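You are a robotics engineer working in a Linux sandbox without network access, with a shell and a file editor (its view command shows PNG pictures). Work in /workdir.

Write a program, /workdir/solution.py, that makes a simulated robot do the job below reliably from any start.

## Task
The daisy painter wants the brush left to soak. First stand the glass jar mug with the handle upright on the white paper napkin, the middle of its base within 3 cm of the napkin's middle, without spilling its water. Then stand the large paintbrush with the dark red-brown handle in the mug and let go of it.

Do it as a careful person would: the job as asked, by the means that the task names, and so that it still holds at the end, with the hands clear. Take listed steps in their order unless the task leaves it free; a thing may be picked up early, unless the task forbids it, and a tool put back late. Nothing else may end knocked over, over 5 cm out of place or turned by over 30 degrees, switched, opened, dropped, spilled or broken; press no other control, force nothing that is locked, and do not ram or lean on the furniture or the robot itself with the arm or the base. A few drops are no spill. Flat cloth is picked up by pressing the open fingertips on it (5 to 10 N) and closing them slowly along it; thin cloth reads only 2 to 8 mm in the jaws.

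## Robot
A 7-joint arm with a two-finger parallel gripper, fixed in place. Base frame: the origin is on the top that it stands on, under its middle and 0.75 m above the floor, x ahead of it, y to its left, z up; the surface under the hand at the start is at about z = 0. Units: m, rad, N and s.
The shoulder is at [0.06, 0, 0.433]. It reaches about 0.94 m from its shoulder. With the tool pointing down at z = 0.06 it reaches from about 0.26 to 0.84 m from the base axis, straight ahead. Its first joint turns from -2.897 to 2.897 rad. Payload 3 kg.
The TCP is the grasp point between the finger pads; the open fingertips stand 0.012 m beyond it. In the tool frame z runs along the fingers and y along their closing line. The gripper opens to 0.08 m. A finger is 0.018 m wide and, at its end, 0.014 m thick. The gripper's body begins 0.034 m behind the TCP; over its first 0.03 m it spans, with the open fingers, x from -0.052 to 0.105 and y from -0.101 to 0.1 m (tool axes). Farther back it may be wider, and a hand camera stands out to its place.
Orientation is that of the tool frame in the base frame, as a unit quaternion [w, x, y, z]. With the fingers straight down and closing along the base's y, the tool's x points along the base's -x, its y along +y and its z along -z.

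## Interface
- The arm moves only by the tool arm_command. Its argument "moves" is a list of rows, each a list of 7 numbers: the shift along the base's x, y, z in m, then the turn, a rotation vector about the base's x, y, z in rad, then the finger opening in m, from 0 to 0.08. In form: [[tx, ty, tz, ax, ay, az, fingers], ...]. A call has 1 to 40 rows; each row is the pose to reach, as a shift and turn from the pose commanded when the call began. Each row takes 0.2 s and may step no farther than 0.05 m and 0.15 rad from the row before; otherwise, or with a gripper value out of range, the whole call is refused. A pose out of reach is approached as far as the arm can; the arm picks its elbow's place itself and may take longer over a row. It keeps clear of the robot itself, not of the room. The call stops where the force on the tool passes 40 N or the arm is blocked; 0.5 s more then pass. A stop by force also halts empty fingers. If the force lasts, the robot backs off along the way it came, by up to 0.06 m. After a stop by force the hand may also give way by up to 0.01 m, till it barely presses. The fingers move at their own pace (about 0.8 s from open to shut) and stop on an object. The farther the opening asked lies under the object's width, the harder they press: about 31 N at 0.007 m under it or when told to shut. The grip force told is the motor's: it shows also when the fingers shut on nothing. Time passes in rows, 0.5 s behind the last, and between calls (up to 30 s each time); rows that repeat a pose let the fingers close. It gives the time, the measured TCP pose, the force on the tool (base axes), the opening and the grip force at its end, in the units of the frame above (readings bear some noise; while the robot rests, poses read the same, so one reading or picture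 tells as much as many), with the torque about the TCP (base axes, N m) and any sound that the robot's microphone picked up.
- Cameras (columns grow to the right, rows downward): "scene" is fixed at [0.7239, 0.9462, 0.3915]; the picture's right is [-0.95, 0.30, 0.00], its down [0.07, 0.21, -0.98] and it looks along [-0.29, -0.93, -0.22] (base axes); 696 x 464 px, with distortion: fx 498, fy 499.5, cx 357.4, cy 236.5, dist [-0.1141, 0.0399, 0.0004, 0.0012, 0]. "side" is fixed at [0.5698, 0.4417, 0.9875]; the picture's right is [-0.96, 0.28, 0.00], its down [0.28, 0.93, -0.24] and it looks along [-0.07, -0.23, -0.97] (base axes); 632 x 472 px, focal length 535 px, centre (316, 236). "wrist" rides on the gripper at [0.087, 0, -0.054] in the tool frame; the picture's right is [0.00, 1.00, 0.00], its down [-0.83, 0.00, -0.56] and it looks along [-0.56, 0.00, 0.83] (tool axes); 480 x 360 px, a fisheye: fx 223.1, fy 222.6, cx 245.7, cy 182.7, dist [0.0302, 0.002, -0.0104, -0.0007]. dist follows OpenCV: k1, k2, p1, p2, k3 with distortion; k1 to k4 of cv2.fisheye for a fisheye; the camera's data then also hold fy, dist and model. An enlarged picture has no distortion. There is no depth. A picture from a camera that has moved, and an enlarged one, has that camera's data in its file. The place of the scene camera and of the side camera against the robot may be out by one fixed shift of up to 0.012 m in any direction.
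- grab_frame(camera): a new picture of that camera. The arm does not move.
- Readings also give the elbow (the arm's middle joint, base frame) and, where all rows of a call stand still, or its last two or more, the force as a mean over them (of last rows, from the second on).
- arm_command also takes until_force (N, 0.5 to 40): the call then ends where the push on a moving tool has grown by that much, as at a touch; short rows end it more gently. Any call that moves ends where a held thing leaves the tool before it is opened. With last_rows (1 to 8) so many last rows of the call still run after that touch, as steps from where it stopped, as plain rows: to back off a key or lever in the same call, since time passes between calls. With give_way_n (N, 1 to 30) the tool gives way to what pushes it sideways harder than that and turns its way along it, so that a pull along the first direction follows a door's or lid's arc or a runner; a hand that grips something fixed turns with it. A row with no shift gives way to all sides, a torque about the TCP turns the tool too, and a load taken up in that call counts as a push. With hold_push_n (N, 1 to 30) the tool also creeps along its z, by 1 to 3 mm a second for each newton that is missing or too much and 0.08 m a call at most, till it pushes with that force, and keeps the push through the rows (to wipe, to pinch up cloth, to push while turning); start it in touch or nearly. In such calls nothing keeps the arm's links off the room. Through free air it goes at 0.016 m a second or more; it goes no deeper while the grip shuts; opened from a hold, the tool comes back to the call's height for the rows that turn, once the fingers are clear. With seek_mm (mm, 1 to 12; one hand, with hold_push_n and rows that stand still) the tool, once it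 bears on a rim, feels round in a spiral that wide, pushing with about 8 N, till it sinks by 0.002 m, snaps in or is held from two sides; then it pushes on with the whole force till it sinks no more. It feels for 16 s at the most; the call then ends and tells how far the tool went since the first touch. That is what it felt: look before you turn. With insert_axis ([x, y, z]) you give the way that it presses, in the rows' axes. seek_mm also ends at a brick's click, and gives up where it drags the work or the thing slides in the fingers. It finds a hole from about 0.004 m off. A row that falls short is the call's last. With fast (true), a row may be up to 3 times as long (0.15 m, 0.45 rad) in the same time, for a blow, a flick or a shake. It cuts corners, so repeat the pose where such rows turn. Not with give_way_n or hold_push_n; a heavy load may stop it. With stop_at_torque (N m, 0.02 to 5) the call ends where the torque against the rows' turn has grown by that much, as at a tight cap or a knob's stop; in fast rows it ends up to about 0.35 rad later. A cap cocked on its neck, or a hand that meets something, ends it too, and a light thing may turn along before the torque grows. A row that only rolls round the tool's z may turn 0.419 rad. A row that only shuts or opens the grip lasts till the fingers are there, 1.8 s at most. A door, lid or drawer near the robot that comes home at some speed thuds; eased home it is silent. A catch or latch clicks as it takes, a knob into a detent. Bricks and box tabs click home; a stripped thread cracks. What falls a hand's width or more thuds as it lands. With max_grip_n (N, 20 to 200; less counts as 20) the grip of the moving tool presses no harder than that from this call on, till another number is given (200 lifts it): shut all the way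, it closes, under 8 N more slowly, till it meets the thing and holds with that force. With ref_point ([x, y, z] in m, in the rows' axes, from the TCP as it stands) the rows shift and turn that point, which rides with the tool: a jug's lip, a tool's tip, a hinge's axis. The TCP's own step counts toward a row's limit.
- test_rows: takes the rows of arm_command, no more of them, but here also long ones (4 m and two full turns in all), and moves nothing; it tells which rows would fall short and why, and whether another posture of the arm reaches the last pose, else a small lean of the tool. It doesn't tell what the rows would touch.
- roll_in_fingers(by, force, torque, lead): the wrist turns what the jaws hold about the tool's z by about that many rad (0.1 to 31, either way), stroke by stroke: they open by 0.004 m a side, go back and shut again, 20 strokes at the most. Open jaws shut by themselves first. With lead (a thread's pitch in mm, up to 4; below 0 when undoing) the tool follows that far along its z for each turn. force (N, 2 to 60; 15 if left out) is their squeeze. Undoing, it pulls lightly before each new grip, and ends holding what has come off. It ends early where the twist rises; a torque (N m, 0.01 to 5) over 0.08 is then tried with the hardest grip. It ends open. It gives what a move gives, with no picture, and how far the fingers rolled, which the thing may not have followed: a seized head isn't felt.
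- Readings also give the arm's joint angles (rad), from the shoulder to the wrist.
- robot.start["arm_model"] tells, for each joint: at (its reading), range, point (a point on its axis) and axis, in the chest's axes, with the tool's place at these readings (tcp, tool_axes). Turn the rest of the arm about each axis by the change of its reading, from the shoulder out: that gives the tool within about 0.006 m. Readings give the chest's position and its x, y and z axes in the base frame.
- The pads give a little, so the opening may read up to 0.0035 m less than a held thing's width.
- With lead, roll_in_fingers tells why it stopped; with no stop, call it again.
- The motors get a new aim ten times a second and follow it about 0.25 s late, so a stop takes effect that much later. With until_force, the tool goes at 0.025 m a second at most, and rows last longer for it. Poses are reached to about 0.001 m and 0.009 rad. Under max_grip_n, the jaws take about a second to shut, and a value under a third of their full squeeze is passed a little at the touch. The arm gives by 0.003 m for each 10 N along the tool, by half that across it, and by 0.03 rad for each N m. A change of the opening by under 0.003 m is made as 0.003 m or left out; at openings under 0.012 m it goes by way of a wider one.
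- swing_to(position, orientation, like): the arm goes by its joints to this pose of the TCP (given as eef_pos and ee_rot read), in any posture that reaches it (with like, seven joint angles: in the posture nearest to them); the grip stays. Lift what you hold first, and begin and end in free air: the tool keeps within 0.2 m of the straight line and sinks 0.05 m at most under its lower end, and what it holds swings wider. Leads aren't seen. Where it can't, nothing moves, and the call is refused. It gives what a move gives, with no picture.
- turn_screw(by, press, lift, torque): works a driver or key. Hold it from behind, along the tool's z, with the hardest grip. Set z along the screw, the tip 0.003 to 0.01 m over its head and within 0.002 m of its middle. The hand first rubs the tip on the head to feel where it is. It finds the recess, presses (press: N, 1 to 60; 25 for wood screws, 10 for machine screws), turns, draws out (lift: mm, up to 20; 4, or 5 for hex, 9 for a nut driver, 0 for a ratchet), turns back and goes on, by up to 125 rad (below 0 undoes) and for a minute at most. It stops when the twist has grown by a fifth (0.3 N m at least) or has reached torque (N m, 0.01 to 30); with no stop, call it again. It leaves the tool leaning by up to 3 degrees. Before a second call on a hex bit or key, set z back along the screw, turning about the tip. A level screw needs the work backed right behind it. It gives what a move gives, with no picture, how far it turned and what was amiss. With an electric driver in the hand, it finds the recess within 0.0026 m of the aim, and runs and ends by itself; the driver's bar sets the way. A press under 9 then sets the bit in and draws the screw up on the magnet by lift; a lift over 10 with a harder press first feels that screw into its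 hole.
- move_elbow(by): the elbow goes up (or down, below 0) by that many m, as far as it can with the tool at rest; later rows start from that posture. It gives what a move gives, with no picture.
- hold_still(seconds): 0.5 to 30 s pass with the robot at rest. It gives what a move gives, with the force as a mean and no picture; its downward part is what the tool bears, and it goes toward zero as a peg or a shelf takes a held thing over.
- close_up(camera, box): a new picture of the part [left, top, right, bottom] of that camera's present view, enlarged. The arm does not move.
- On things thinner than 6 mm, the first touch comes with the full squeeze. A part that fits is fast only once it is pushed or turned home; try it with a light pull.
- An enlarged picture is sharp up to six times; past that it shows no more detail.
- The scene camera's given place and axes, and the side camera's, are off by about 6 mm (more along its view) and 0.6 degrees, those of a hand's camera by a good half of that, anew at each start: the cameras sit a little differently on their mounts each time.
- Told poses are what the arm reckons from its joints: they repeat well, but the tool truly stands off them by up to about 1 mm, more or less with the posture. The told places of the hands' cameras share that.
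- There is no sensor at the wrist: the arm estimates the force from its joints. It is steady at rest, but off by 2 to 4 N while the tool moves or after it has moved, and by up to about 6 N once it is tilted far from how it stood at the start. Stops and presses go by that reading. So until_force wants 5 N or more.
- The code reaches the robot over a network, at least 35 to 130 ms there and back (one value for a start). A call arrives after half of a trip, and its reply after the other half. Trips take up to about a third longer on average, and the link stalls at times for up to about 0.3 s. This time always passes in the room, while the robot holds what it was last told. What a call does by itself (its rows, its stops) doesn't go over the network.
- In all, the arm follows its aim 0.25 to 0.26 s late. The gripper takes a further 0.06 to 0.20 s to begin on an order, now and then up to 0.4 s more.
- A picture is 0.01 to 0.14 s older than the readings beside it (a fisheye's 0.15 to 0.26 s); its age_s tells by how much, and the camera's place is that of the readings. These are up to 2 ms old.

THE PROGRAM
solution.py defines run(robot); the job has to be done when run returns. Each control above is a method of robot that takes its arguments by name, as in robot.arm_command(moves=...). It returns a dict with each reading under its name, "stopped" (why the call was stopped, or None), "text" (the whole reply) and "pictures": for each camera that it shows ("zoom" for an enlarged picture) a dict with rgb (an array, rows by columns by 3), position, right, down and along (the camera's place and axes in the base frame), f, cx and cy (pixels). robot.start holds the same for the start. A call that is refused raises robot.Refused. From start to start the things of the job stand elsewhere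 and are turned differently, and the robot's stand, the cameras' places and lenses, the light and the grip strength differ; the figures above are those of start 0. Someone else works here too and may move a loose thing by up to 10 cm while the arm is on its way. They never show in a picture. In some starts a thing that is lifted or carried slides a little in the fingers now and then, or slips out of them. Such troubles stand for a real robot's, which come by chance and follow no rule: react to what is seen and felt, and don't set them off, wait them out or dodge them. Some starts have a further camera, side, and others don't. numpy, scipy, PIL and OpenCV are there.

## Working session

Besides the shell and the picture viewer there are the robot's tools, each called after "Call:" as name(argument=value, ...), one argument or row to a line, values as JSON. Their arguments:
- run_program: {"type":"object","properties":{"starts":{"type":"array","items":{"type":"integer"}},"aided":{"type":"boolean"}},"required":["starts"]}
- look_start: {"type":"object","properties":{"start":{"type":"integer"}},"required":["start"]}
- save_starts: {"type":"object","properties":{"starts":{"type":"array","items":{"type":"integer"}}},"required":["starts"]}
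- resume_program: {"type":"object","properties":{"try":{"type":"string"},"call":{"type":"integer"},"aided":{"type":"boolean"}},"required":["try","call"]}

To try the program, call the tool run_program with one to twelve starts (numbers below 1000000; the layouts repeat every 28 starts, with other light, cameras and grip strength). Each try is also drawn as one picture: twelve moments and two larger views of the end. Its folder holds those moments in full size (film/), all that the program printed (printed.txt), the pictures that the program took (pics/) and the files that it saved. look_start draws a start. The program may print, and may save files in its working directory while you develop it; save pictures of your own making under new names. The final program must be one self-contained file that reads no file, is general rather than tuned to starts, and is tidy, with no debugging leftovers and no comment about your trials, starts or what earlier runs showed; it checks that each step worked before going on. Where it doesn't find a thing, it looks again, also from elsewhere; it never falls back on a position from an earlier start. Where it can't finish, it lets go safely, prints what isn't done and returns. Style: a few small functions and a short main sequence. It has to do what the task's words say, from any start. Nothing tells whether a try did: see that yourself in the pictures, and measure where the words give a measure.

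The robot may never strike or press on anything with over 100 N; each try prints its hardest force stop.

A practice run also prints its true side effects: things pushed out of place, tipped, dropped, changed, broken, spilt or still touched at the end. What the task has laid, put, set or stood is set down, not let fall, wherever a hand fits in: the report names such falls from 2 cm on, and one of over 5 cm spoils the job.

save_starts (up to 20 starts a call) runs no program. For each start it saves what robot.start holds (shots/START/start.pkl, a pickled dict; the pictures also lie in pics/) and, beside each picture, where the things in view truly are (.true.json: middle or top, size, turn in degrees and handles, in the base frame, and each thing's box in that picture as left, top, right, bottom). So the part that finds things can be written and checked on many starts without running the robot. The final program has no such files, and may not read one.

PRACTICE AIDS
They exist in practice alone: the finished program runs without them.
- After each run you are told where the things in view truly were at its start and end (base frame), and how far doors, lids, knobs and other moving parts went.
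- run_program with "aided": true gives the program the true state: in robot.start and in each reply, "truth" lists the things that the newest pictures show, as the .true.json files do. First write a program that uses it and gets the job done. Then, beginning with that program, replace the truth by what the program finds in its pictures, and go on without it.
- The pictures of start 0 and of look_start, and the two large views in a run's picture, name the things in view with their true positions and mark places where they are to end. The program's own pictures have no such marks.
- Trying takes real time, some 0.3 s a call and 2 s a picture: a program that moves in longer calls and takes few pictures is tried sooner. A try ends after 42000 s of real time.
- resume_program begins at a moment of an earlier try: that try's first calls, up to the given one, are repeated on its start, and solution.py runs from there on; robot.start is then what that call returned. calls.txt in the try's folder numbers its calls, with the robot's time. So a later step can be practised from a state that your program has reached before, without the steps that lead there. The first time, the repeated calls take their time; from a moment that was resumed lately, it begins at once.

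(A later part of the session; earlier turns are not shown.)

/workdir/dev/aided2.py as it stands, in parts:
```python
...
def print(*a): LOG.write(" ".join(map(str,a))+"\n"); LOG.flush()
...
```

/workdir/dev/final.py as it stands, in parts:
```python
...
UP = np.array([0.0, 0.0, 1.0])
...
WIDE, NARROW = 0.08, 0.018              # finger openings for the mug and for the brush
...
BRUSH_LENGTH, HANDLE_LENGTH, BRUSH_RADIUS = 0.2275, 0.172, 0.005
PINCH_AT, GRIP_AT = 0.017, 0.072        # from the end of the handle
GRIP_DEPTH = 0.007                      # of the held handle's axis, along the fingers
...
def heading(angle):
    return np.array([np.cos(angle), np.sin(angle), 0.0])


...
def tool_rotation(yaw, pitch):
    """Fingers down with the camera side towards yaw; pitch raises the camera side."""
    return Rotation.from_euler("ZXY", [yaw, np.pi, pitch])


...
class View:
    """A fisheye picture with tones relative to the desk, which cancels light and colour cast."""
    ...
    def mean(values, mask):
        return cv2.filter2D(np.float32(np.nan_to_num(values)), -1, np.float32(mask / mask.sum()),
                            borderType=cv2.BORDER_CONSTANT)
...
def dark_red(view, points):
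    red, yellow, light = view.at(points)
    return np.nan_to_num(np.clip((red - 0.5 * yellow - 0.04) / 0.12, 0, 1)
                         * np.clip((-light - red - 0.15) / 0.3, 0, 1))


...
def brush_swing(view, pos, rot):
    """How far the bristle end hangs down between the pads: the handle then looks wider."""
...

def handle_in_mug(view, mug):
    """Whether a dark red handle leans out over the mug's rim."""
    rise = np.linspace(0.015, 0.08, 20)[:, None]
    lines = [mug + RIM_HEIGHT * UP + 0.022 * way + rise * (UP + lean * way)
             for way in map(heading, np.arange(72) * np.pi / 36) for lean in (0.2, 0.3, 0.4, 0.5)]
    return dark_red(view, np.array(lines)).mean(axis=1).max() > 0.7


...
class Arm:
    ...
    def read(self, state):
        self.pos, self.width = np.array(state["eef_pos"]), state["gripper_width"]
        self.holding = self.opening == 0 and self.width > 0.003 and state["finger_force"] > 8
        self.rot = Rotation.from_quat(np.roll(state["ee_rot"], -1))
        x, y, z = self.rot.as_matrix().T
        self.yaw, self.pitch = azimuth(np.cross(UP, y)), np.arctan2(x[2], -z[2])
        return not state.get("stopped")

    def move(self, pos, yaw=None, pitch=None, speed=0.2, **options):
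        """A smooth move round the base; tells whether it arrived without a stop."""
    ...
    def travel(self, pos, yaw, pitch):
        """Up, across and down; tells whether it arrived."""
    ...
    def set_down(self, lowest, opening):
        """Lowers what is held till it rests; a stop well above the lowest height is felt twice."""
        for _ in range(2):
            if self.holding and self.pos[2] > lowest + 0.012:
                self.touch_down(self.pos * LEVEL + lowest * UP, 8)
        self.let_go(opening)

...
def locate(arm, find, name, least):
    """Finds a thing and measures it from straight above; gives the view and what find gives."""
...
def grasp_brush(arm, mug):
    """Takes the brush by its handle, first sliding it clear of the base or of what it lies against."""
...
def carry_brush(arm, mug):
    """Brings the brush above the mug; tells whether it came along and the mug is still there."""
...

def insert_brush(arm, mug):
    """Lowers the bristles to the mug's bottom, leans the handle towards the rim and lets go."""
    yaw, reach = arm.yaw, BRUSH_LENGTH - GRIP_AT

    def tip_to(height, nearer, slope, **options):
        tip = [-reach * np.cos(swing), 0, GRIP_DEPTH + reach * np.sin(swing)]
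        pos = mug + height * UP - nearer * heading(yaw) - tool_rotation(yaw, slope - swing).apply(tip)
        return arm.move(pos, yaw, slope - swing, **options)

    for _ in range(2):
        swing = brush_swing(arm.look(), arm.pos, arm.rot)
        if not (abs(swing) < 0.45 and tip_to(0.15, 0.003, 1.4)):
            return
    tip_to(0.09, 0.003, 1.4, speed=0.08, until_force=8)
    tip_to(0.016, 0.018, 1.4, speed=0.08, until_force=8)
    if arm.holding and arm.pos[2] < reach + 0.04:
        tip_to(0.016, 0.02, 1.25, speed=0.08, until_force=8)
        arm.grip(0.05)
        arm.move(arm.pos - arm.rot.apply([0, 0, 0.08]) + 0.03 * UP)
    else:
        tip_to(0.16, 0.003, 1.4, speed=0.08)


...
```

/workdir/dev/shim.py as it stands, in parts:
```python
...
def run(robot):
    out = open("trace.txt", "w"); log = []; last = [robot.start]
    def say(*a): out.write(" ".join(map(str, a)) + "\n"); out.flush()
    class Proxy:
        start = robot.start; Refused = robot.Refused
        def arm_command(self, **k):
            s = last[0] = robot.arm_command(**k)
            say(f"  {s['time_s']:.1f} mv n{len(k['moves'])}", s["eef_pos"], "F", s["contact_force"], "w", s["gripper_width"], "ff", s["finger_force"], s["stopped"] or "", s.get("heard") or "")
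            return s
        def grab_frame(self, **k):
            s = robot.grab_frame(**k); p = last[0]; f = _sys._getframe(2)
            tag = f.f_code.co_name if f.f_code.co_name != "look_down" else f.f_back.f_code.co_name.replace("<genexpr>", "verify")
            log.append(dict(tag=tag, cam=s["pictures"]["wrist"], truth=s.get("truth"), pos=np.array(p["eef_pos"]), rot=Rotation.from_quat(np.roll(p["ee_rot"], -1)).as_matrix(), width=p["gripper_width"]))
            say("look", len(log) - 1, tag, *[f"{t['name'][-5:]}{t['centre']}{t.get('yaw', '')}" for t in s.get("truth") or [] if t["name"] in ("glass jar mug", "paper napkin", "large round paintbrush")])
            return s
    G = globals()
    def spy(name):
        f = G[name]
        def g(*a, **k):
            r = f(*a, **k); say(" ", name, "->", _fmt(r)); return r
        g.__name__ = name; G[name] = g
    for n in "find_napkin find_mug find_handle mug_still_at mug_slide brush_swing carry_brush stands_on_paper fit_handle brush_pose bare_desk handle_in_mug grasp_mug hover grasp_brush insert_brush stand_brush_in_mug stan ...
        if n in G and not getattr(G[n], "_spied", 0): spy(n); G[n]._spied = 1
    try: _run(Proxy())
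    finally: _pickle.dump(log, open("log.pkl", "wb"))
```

```bash
cd /workdir; python3 - <<'E'
s=open('dev/final.py').read()
s=s.replace('''def handle_in_mug(view, mug):''','''def handle_overhang(view, pos, rot, swing):
    """How far the held handle is seen to stand out from the pads, if it has swung that much."""
    along, aside = np.meshgrid(np.arange(0.04, 0.085, 0.0002), np.linspace(-0.003, 0.003, 13))
    strip = np.dstack([along * np.cos(swing), aside, GRIP_DEPTH - along * np.sin(swing)])
    paint = dark_red(view, pos + strip @ rot.as_matrix().T).mean(axis=0)
    return along[0, np.cumsum(paint - 0.5 * paint[:50].mean()).argmax()]


def handle_in_mug(view, mug):''')
open('dev/final.py','w').write(s)
E
cat > dev/probe.py <<'E'

import pickle
def run(robot):
    robot.start["pictures"]["wrist"] = robot.grab_frame(camera="wrist")["pictures"]["wrist"]
    class P:
        start = robot.start
        def arm_command(self, **k): self.r = robot.arm_command(**k); return self.r
        def grab_frame(self, **k): self.g = robot.grab_frame(**k); return self.g
    p = P(); arm = Arm(p); log = []
    _, mug = locate(arm, find_mug, "mug", 0.45)
    def look(tag):
        v = arm.look(); b = [t for t in p.g["truth"] if "large round" in t["name"]]
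        c = arm.rot.inv().apply(np.array(b[0]["centre"]) - arm.pos) if b else np.zeros(3)
        s = brush_swing(v, arm.pos, arm.rot); o = handle_overhang(v, arm.pos, arm.rot, s if abs(s) < 1 else 0)
        log.append((tag, p.g["pictures"]["wrist"], v.position, arm.pos, arm.rot.as_matrix(), arm.width, c))
        return f"[{tag} w{arm.width*1e4:.0f} s{s:.2f} o{o*1e3:.1f} c{c[0]*1e3:.0f},{c[2]*1e3:.0f}]", s
    try:
      for i in range(14):
        if not grasp_brush(arm, mug): print(i, "no grasp"); continue
        origin, yaw, pitch = arm.pos, arm.yaw, arm.pitch
        out = [look("g")[0]]
        if carry_brush(arm, mug):
            t, swing = look("1"); out.append(t)
            if abs(swing) < 0.45:
                reach = BRUSH_LENGTH - GRIP_AT; y = arm.yaw
                tip = [-reach * np.cos(swing), 0, GRIP_DEPTH + reach * np.sin(swing)]
                arm.move(mug + 0.15 * UP - tool_rotation(y, 1.4 - swing).apply(tip), y, 1.4 - swing)
                out.append(look("2")[0])
        else: out.append(f"lost at {arm.pos.round(2)}")
        print(i, *out)
        if arm.holding:
            arm.travel(origin + 0.05 * UP, yaw, pitch); arm.set_down(origin[2], NARROW)
    except Unfinished as e: print(e)
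    pickle.dump(log, open("cycles.pkl", "wb"))
E
cat dev/final.py dev/probe.py > solution.py; grep -n "stands_on_paper\|find_handle" runs/028_start71/trace.txt | head -4; grep -n "stands_on_paper\|find_handle" runs/028_start97/trace.txt | head -3; grep -n " 9[0-9]\.[0-9] s\| 8[5-9]\.[0-9] s" runs/028_start71/calls.txt runs/028_start97/calls.txt
```

```text
83:  stands_on_paper -> True
88:  find_handle -> (0.357, [0.0835, 0.1981, 0.005], [0.1045, 0.9945, 0.0])
91:  find_handle -> (0.877, [0.573, 0.1881, 0.005], [-0.9986, 0.0523, 0.0])
95:  find_handle -> (0.863, [0.576, 0.1849, 0.005], [1.0, 0.0, 0.0])
80:  stands_on_paper -> True
85:  find_handle -> (0.785, [0.3298, 0.1361, 0.005], [0.7431, 0.6691, 0.0])
89:  find_handle -> (0.818, [0.3242, 0.1346, 0.005], [0.7071, 0.7071, 0.0])
runs/028_start71/calls.txt:53:53 85.0 s arm_command
runs/028_start71/calls.txt:54:54 86.3 s arm_command
runs/028_start71/calls.txt:55:55 87.6 s arm_command
runs/028_start71/calls.txt:56:56 89.0 s arm_command
runs/028_start71/calls.txt:57:57 90.7 s arm_command
runs/028_start71/calls.txt:58:58 96.3 s arm_command
runs/028_start71/calls.txt:59:59 96.3 s grab_frame
runs/028_start71/calls.txt:60:60 98.2 s arm_command
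runs/028_start97/calls.txt:55:55 85.4 s arm_command
runs/028_start97/calls.txt:56:56 88.4 s arm_command
runs/028_start97/calls.txt:57:57 88.4 s grab_frame
runs/028_start97/calls.txt:58:58 90.2 s arm_command
runs/028_start97/calls.txt:59:59 92.2 s arm_command
runs/028_start97/calls.txt:60:60 92.2 s grab_frame
runs/028_start97/calls.txt:61:61 96.1 s arm_command
runs/028_start97/calls.txt:62:62 97.9 s arm_command
runs/028_start97/calls.txt:63:63 97.9 s grab_frame
```

Call:
resume_program(
  try="028_start71",
  call=58,
  aided=true,
)

```text
start 71: the program ran to its end; ended at 647 s after 316 calls; force stops 0; side effects: none; picture: runs/030_start71/film.png
truly, at the start (base frame, m): glass jar mug middle [0.548, 0.055, 0.059], turned 0.0 degrees; paper napkin middle [0.387, 0.405, 0.003], its own corners [[0.345, 0.357, 0.0], [0.346, 0.357, 0.001], [0.35, 0.36, 0.015], [0.345, 0.365, 0.012]], 24% lying open; large round paintbrush middle [0.546, 0.186, 0.005], turned 178.0 degrees; red ochre paint pan middle [0.501, 0.244, 0.007], turned 90.0 degrees; long sponge strip middle [0.48, 0.27, 0.007]; emerald paint pan middle [0.501, 0.26, 0.007], turned 90.0 degrees; burnt sienna paint pan middle [0.522, 0.244, 0.007], turned 89.0 degrees; daisy painting middle [0.345, 0.27, 0.011], its own corners [[0.244, 0.194, 0.011], [0.45, 0.2, 0.011], [0.445, 0.346, 0.011], [0.24, 0.339, 0.011]], 100% lying open; pan tray middle [0.522, 0.252, 0.007], turned 90.0 degrees; sketchbook middle [0.347, 0.27, 0.007], turned 2.0 degrees; viridian paint pan middle [0.522, 0.26, 0.007], turned 90.0 degrees; raw sienna paint pan middle [0.542, 0.244, 0.007], turned 89.0 degrees; deep violet paint pan middle [0.501, 0.282, 0.007], turned 1.0 degrees; deep green paint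 pan middle [0.542, 0.26, 0.007], turned 90.0 degrees; violet paint pan middle [0.517, 0.282, 0.007], turned 0.0 degrees; raw umber paint pan middle [0.565, 0.244, 0.007], turned 90.0 degrees
truly, at the end (base frame, m): glass jar mug middle [0.404, 0.405, 0.062], turned -3.0 degrees; paper napkin middle [0.388, 0.404, 0.003], its own corners [[0.345, 0.358, 0.0], [0.346, 0.359, 0.001], [0.35, 0.36, 0.017], [0.347, 0.365, 0.015]], 24% lying open; large round paintbrush middle [0.586, 0.139, 0.005], turned -179.0 degrees; warm black paint pan middle [0.628, 0.244, 0.007], turned 91.0 degrees; ivory black paint pan middle [0.648, 0.244, 0.007], turned 90.0 degrees; sepia paint pan middle [0.605, 0.244, 0.007], turned 91.0 degrees; neutral grey paint pan middle [0.669, 0.244, 0.007], turned 90.0 degrees; burnt umber paint pan middle [0.585, 0.244, 0.007], turned 91.0 degrees; pan tray middle [0.648, 0.252, 0.007], turned 90.0 degrees; olive black paint pan middle [0.628, 0.26, 0.007], turned 89.0 degrees; pan tray middle [0.585, 0.252, 0.007], turned 90.0 degrees; shadow green paint pan middle [0.648, 0.26, 0.007], turned 90.0 degrees; raw umber paint pan middle [0.565, 0.244, 0.007], turned 90.0 degrees; deep teal paint pan middle [0.605, 0.26, 0.007], turned 90.0 degrees; yellow ochre paint pan middle [0.669, 0.26, 0.007], turned 90.0 degrees; pine green paint pan middle [0.585, 0.26, 0.007], turned 89.0 degrees
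truly, parts that move: desk fan vanes turns from 0 (shut) to 180 (open) degrees: 0 at the start, 0 to 0 on the way, 0 at the end; desk fan speed dial turns from 0 (shut) to 120 (open) degrees: 0 at the start, 0 to 0 on the way, 0 at the end
0 [g w80 s-0.07 o70.6 c-44,8] lost at [0.59 0.16 0.1 ]
1 [g w80 s-0.07 o71.8 c-43,7] [1 w80 s0.02 o73.2 c-43,8] [2 w80 s0.02 o70.8 c-44,8]
2 [g w80 s-0.10 o70.8 c-43,8] [1 w78 s0.02 o72.6 c-43,8] [2 w78 s0.00 o69.6 c-44,8]
3 [g w82 s-0.07 o71.2 c-43,7] lost at [0.61 0.15 0.06]
4 [g w80 s-0.07 o71.2 c-44,8] lost at [0.61 0.15 0.19]
5 [g w80 s-0.07 o70.4 c-44,8] [1 w78 s0.04 o71.8 c-44,9] [2 w78 s0.02 o68.8 c-44,8]
6 [g w80 s-0.05 o71.4 c-43,8] [1 w78 s0.00 o72.4 c-43,8] [2 w78 s0.00 o70.0 c-44,8]
7 [g w82 s-0.05 o72.4 c-43,8] lost at [0.61 0.14 0.06]
8 [g w80 s-0.07 o71.0 c-43,8] lost at [0.62 0.13 0.26]
9 [g w82 s-0.10 o71.8 c-43,8] [1 w80 s0.02 o73.2 c-42,8] [2 w80 s0.02 o70.6 c-42,9]
10 [g w80 s-0.10 o71.2 c-44,8] [1 w80 s0.02 o72.6 c-44,8] [2 w80 s0.00 o70.6 c-43,8]
11 [g w80 s-0.07 o71.2 c-44,8] lost at [0.62 0.14 0.06]
12 [g w80 s-0.10 o71.2 c-43,7] [1 w74 s0.18 o69.4 c-41,28] [2 w74 s0.19 o69.4 c-41,28]
13 [g w80 s-0.10 o71.0 c-43,8] [1 w78 s0.02 o72.4 c-43,8] [2 w78 s0.00 o70.4 c-44,9]
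```

Call:
resume_program(
  try="028_start97",
  call=56,
  aided=true,
)

```text
start 97: the program ran to its end; ended at 712 s after 335 calls; force stops 0; side effects: none; picture: runs/031_start97/film.png
truly, at the start (base frame, m): glass jar mug middle [0.289, 0.313, 0.059], turned -135.0 degrees; paper napkin middle [0.613, 0.112, 0.003], its own corners [[0.61, 0.175, 0.0], [0.609, 0.175, 0.001], [0.609, 0.17, 0.015], [0.615, 0.17, 0.012]], 24% lying open; large round paintbrush middle [0.347, 0.155, 0.005], turned 43.0 degrees; lid middle [0.594, -0.141, 0.063], turned -150.0 degrees; gamboge paint pan middle [0.41, 0.025, 0.007], turned -135.0 degrees; deep yellow paint pan middle [0.422, 0.036, 0.007], turned -135.0 degrees; yellow orange paint pan middle [0.395, 0.01, 0.007], turned -135.0 degrees; mid yellow paint pan middle [0.437, 0.051, 0.007], turned -135.0 degrees; lid middle [0.561, -0.191, 0.063], turned -138.0 degrees; orange paint pan middle [0.384, -0.002, 0.007], turned -135.0 degrees; lemon yellow paint pan middle [0.448, 0.063, 0.007], turned -135.0 degrees; madder paint pan middle [0.396, 0.039, 0.007], turned -135.0 degrees; carmine paint pan middle [0.407, 0.051, 0.007], turned -135.0 degrees; maroon paint pan middle [0.381, 0.024, 0.007], turned -134.0 degrees; crimson paint pan middle [0.422, 0.066, 0.007], turned -135.0 degrees; paint box lid middle [0.478, -0.032, 0.002], turned to 180.0 degrees (shut 0.0, open 180.0)
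truly, at the end (base frame, m): glass jar mug middle [0.601, 0.101, 0.062], turned -136.0 degrees; paper napkin middle [0.612, 0.112, 0.003], its own corners [[0.611, 0.175, 0.0], [0.611, 0.174, 0.001], [0.608, 0.17, 0.014], [0.614, 0.169, 0.013]], 24% lying open; large round paintbrush middle [0.355, 0.259, 0.005], turned 56.0 degrees; burnt sienna paint pan middle [0.405, 0.13, 0.007], turned -46.0 degrees; red ochre paint pan middle [0.419, 0.145, 0.007], turned -45.0 degrees; raw sienna paint pan middle [0.39, 0.116, 0.007], turned -46.0 degrees; raw umber paint pan middle [0.374, 0.1, 0.007], turned -45.0 degrees; pan tray middle [0.41, 0.124, 0.007], turned -45.0 degrees; viridian paint pan middle [0.416, 0.119, 0.007], turned -45.0 degrees; emerald paint pan middle [0.431, 0.133, 0.007], turned -45.0 degrees; deep green paint pan middle [0.402, 0.104, 0.007], turned -45.0 degrees; burnt umber paint pan middle [0.36, 0.086, 0.007], turned -44.0 degrees; sap green paint pan middle [0.386, 0.088, 0.007], turned -45.0 degrees; long sponge strip middle [0.453, 0.141, 0.007]; sepia paint pan middle [0.346, 0.071, 0.007], turned -44.0 degrees; pan tray middle [0.366, 0.08, 0.007], turned -45.0 degrees
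truly, parts that move: paint box lid turns from 0 (shut) to 180 (open) degrees: 180 at the start, 180 to 180 on the way, 180 at the end
0 no grasp
1 [g w82 s-0.10 o71.6 c-43,7] [1 w82 s-0.05 o70.8 c-43,8] [2 w82 s-0.02 o70.0 c-44,8]
2 [g w82 s-0.13 o70.6 c-44,8] [1 w78 s-0.05 o70.2 c-44,9] [2 w78 s0.00 o69.6 c-44,8]
3 [g w82 s-0.07 o71.2 c-44,8] [1 w82 s-0.05 o70.4 c-44,8] [2 w82 s0.00 o70.0 c-44,8]
4 [g w82 s-0.13 o70.6 c-43,8] [1 w78 s-0.10 o66.4 c-47,10] [2 w78 s-0.02 o66.0 c-47,10]
5 [g w82 s-0.13 o71.2 c-44,8] lost at [0.34 0.21 0.06]
6 [g w82 s-0.10 o70.8 c-44,8] lost at [0.33 0.22 0.06]
7 [g w82 s-0.05 o72.6 c-43,8] [1 w82 s-0.05 o71.4 c-43,8] [2 w78 s0.00 o70.8 c-43,9]
8 [g w82 s-0.02 o72.0 c-43,7] [1 w82 s0.13 o70.2 c-43,14] [2 w82 s0.15 o70.0 c-43,14]
9 [g w82 s-0.10 o71.0 c-44,8] [1 w78 s-0.05 o70.2 c-44,9] [2 w78 s0.00 o68.2 c-45,9]
10 [g w82 s-0.08 o71.8 c-44,8] [1 w82 s-0.05 o71.0 c-43,7] [2 w82 s0.04 o71.2 c-43,8]
11 [g w82 s-0.05 o72.2 c-43,8] lost at [0.33 0.22 0.1 ]
12 [g w82 s-0.10 o70.2 c-45,8] [1 w82 s-0.02 o69.8 c-45,8] [2 w82 s0.02 o69.6 c-45,8]
13 [g w82 s-0.08 o72.0 c-42,8] [1 w82 s0.22 o69.2 c-42,18] [2 w82 s0.19 o69.0 c-42,17]
```

```bash
cd /workdir; python3 - <<'E'
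s=open('dev/final.py').read()
old=s[s.index("def handle_overhang"):s.index("def handle_in_mug")]
new='''def brush_has_slid(view, pos, rot, pitch):
    """Whether the handle stands out less from the pads than when it was gripped at that pitch."""
    along, aside = np.meshgrid(np.arange(0.04, 0.085, 0.0002), np.linspace(-0.003, 0.003, 13))
    strip = np.dstack([along * np.cos(pitch), aside, GRIP_DEPTH + along * np.sin(pitch)])
    paint = dark_red(view, pos + strip @ rot.as_matrix().T).mean(axis=0)
    return along[0, np.cumsum(paint - 0.5 * paint[:50].mean()).argmax()] < GRIP_AT - 0.005


'''
s=s.replace(old,new)
old=s[s.index("def insert_brush"):s.index("    tip_to(0.09, 0.003")]
new='''def insert_brush(arm, mug, grip_pitch):
    """Lowers the bristles to the mug's bottom, leans the handle towards the rim and lets go.
    A brush that has slid in the fingers is kept, since its tip might miss the mug."""
    yaw, reach = arm.yaw, BRUSH_LENGTH - GRIP_AT

    def tip_to(height, nearer, slope, **options):
        tip = [-reach * np.cos(swing), 0, GRIP_DEPTH + reach * np.sin(swing)]
        pos = mug + height * UP - nearer * heading(yaw) - tool_rotation(yaw, slope - swing).apply(tip)
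        return arm.move(pos, yaw, slope - swing, **options)

    for _ in range(2):
        seen = arm.look(), arm.pos, arm.rot
        swing = brush_swing(*seen)
        if abs(swing) > 0.45 or brush_has_slid(*seen, grip_pitch) or not tip_to(0.15, 0.003, 1.4):
            return
'''
s=s.replace(old,new)
s=s.replace("                insert_brush(arm, mug)\n","                insert_brush(arm, mug, pitch)\n")
open('dev/final.py','w').write(s)
E
sed -i 's/mug_slide brush_swing/mug_slide brush_swing brush_has_slid/' dev/shim.py
cat > dev/chk.py <<'E'
import sys,pickle,numpy as np
sys.path.insert(0,'dev')
from final import *
for n,cam,p,pos,rot,w in pickle.load(open('dev/heldset.pkl','rb')):
    v=View(cam); v.position=p
    if brush_has_slid(v,pos,rot,0.0): print(n,'slid')
for f in ('030_start71','031_start97'):
    for k,(tag,cam,p,pos,rot,w,c) in enumerate(pickle.load(open(f'runs/{f}/cycles.pkl','rb'))):
        v=View(cam); v.position=p; rot=Rotation.from_matrix(rot)
        sl=brush_has_slid(v,pos,rot,0.0)
        if sl or c[2]>0.0105: print(f,k,tag,sl,c.round(3),round(brush_swing(v,pos,rot),2))
E
python3 dev/chk.py
```

```text
018_start71:23 slid
018_start71:24 slid
028_start71:37 slid
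028_start71:38 slid
026_97 slid
030_start71 25 1 True [-0.041 -0.     0.028] 0.18
030_start71 26 2 True [-0.041  0.     0.028] 0.19
031_start97 11 2 True [-0.047  0.     0.01 ] -0.02
031_start97 18 1 False [-0.043 -0.     0.014] 0.13
031_start97 19 2 True [-0.043 -0.     0.014] 0.15
031_start97 31 1 True [-0.042  0.     0.018] 0.22
031_start97 32 2 True [-0.042  0.     0.017] 0.19
```

```bash
cd /workdir; cp dev/final.py solution.py; python3 -m pyflakes solution.py 2>/dev/null; python3 -c "import solution"; wc -l solution.py; awk 'length>110' solution.py
```

```text
595 solution.py
```

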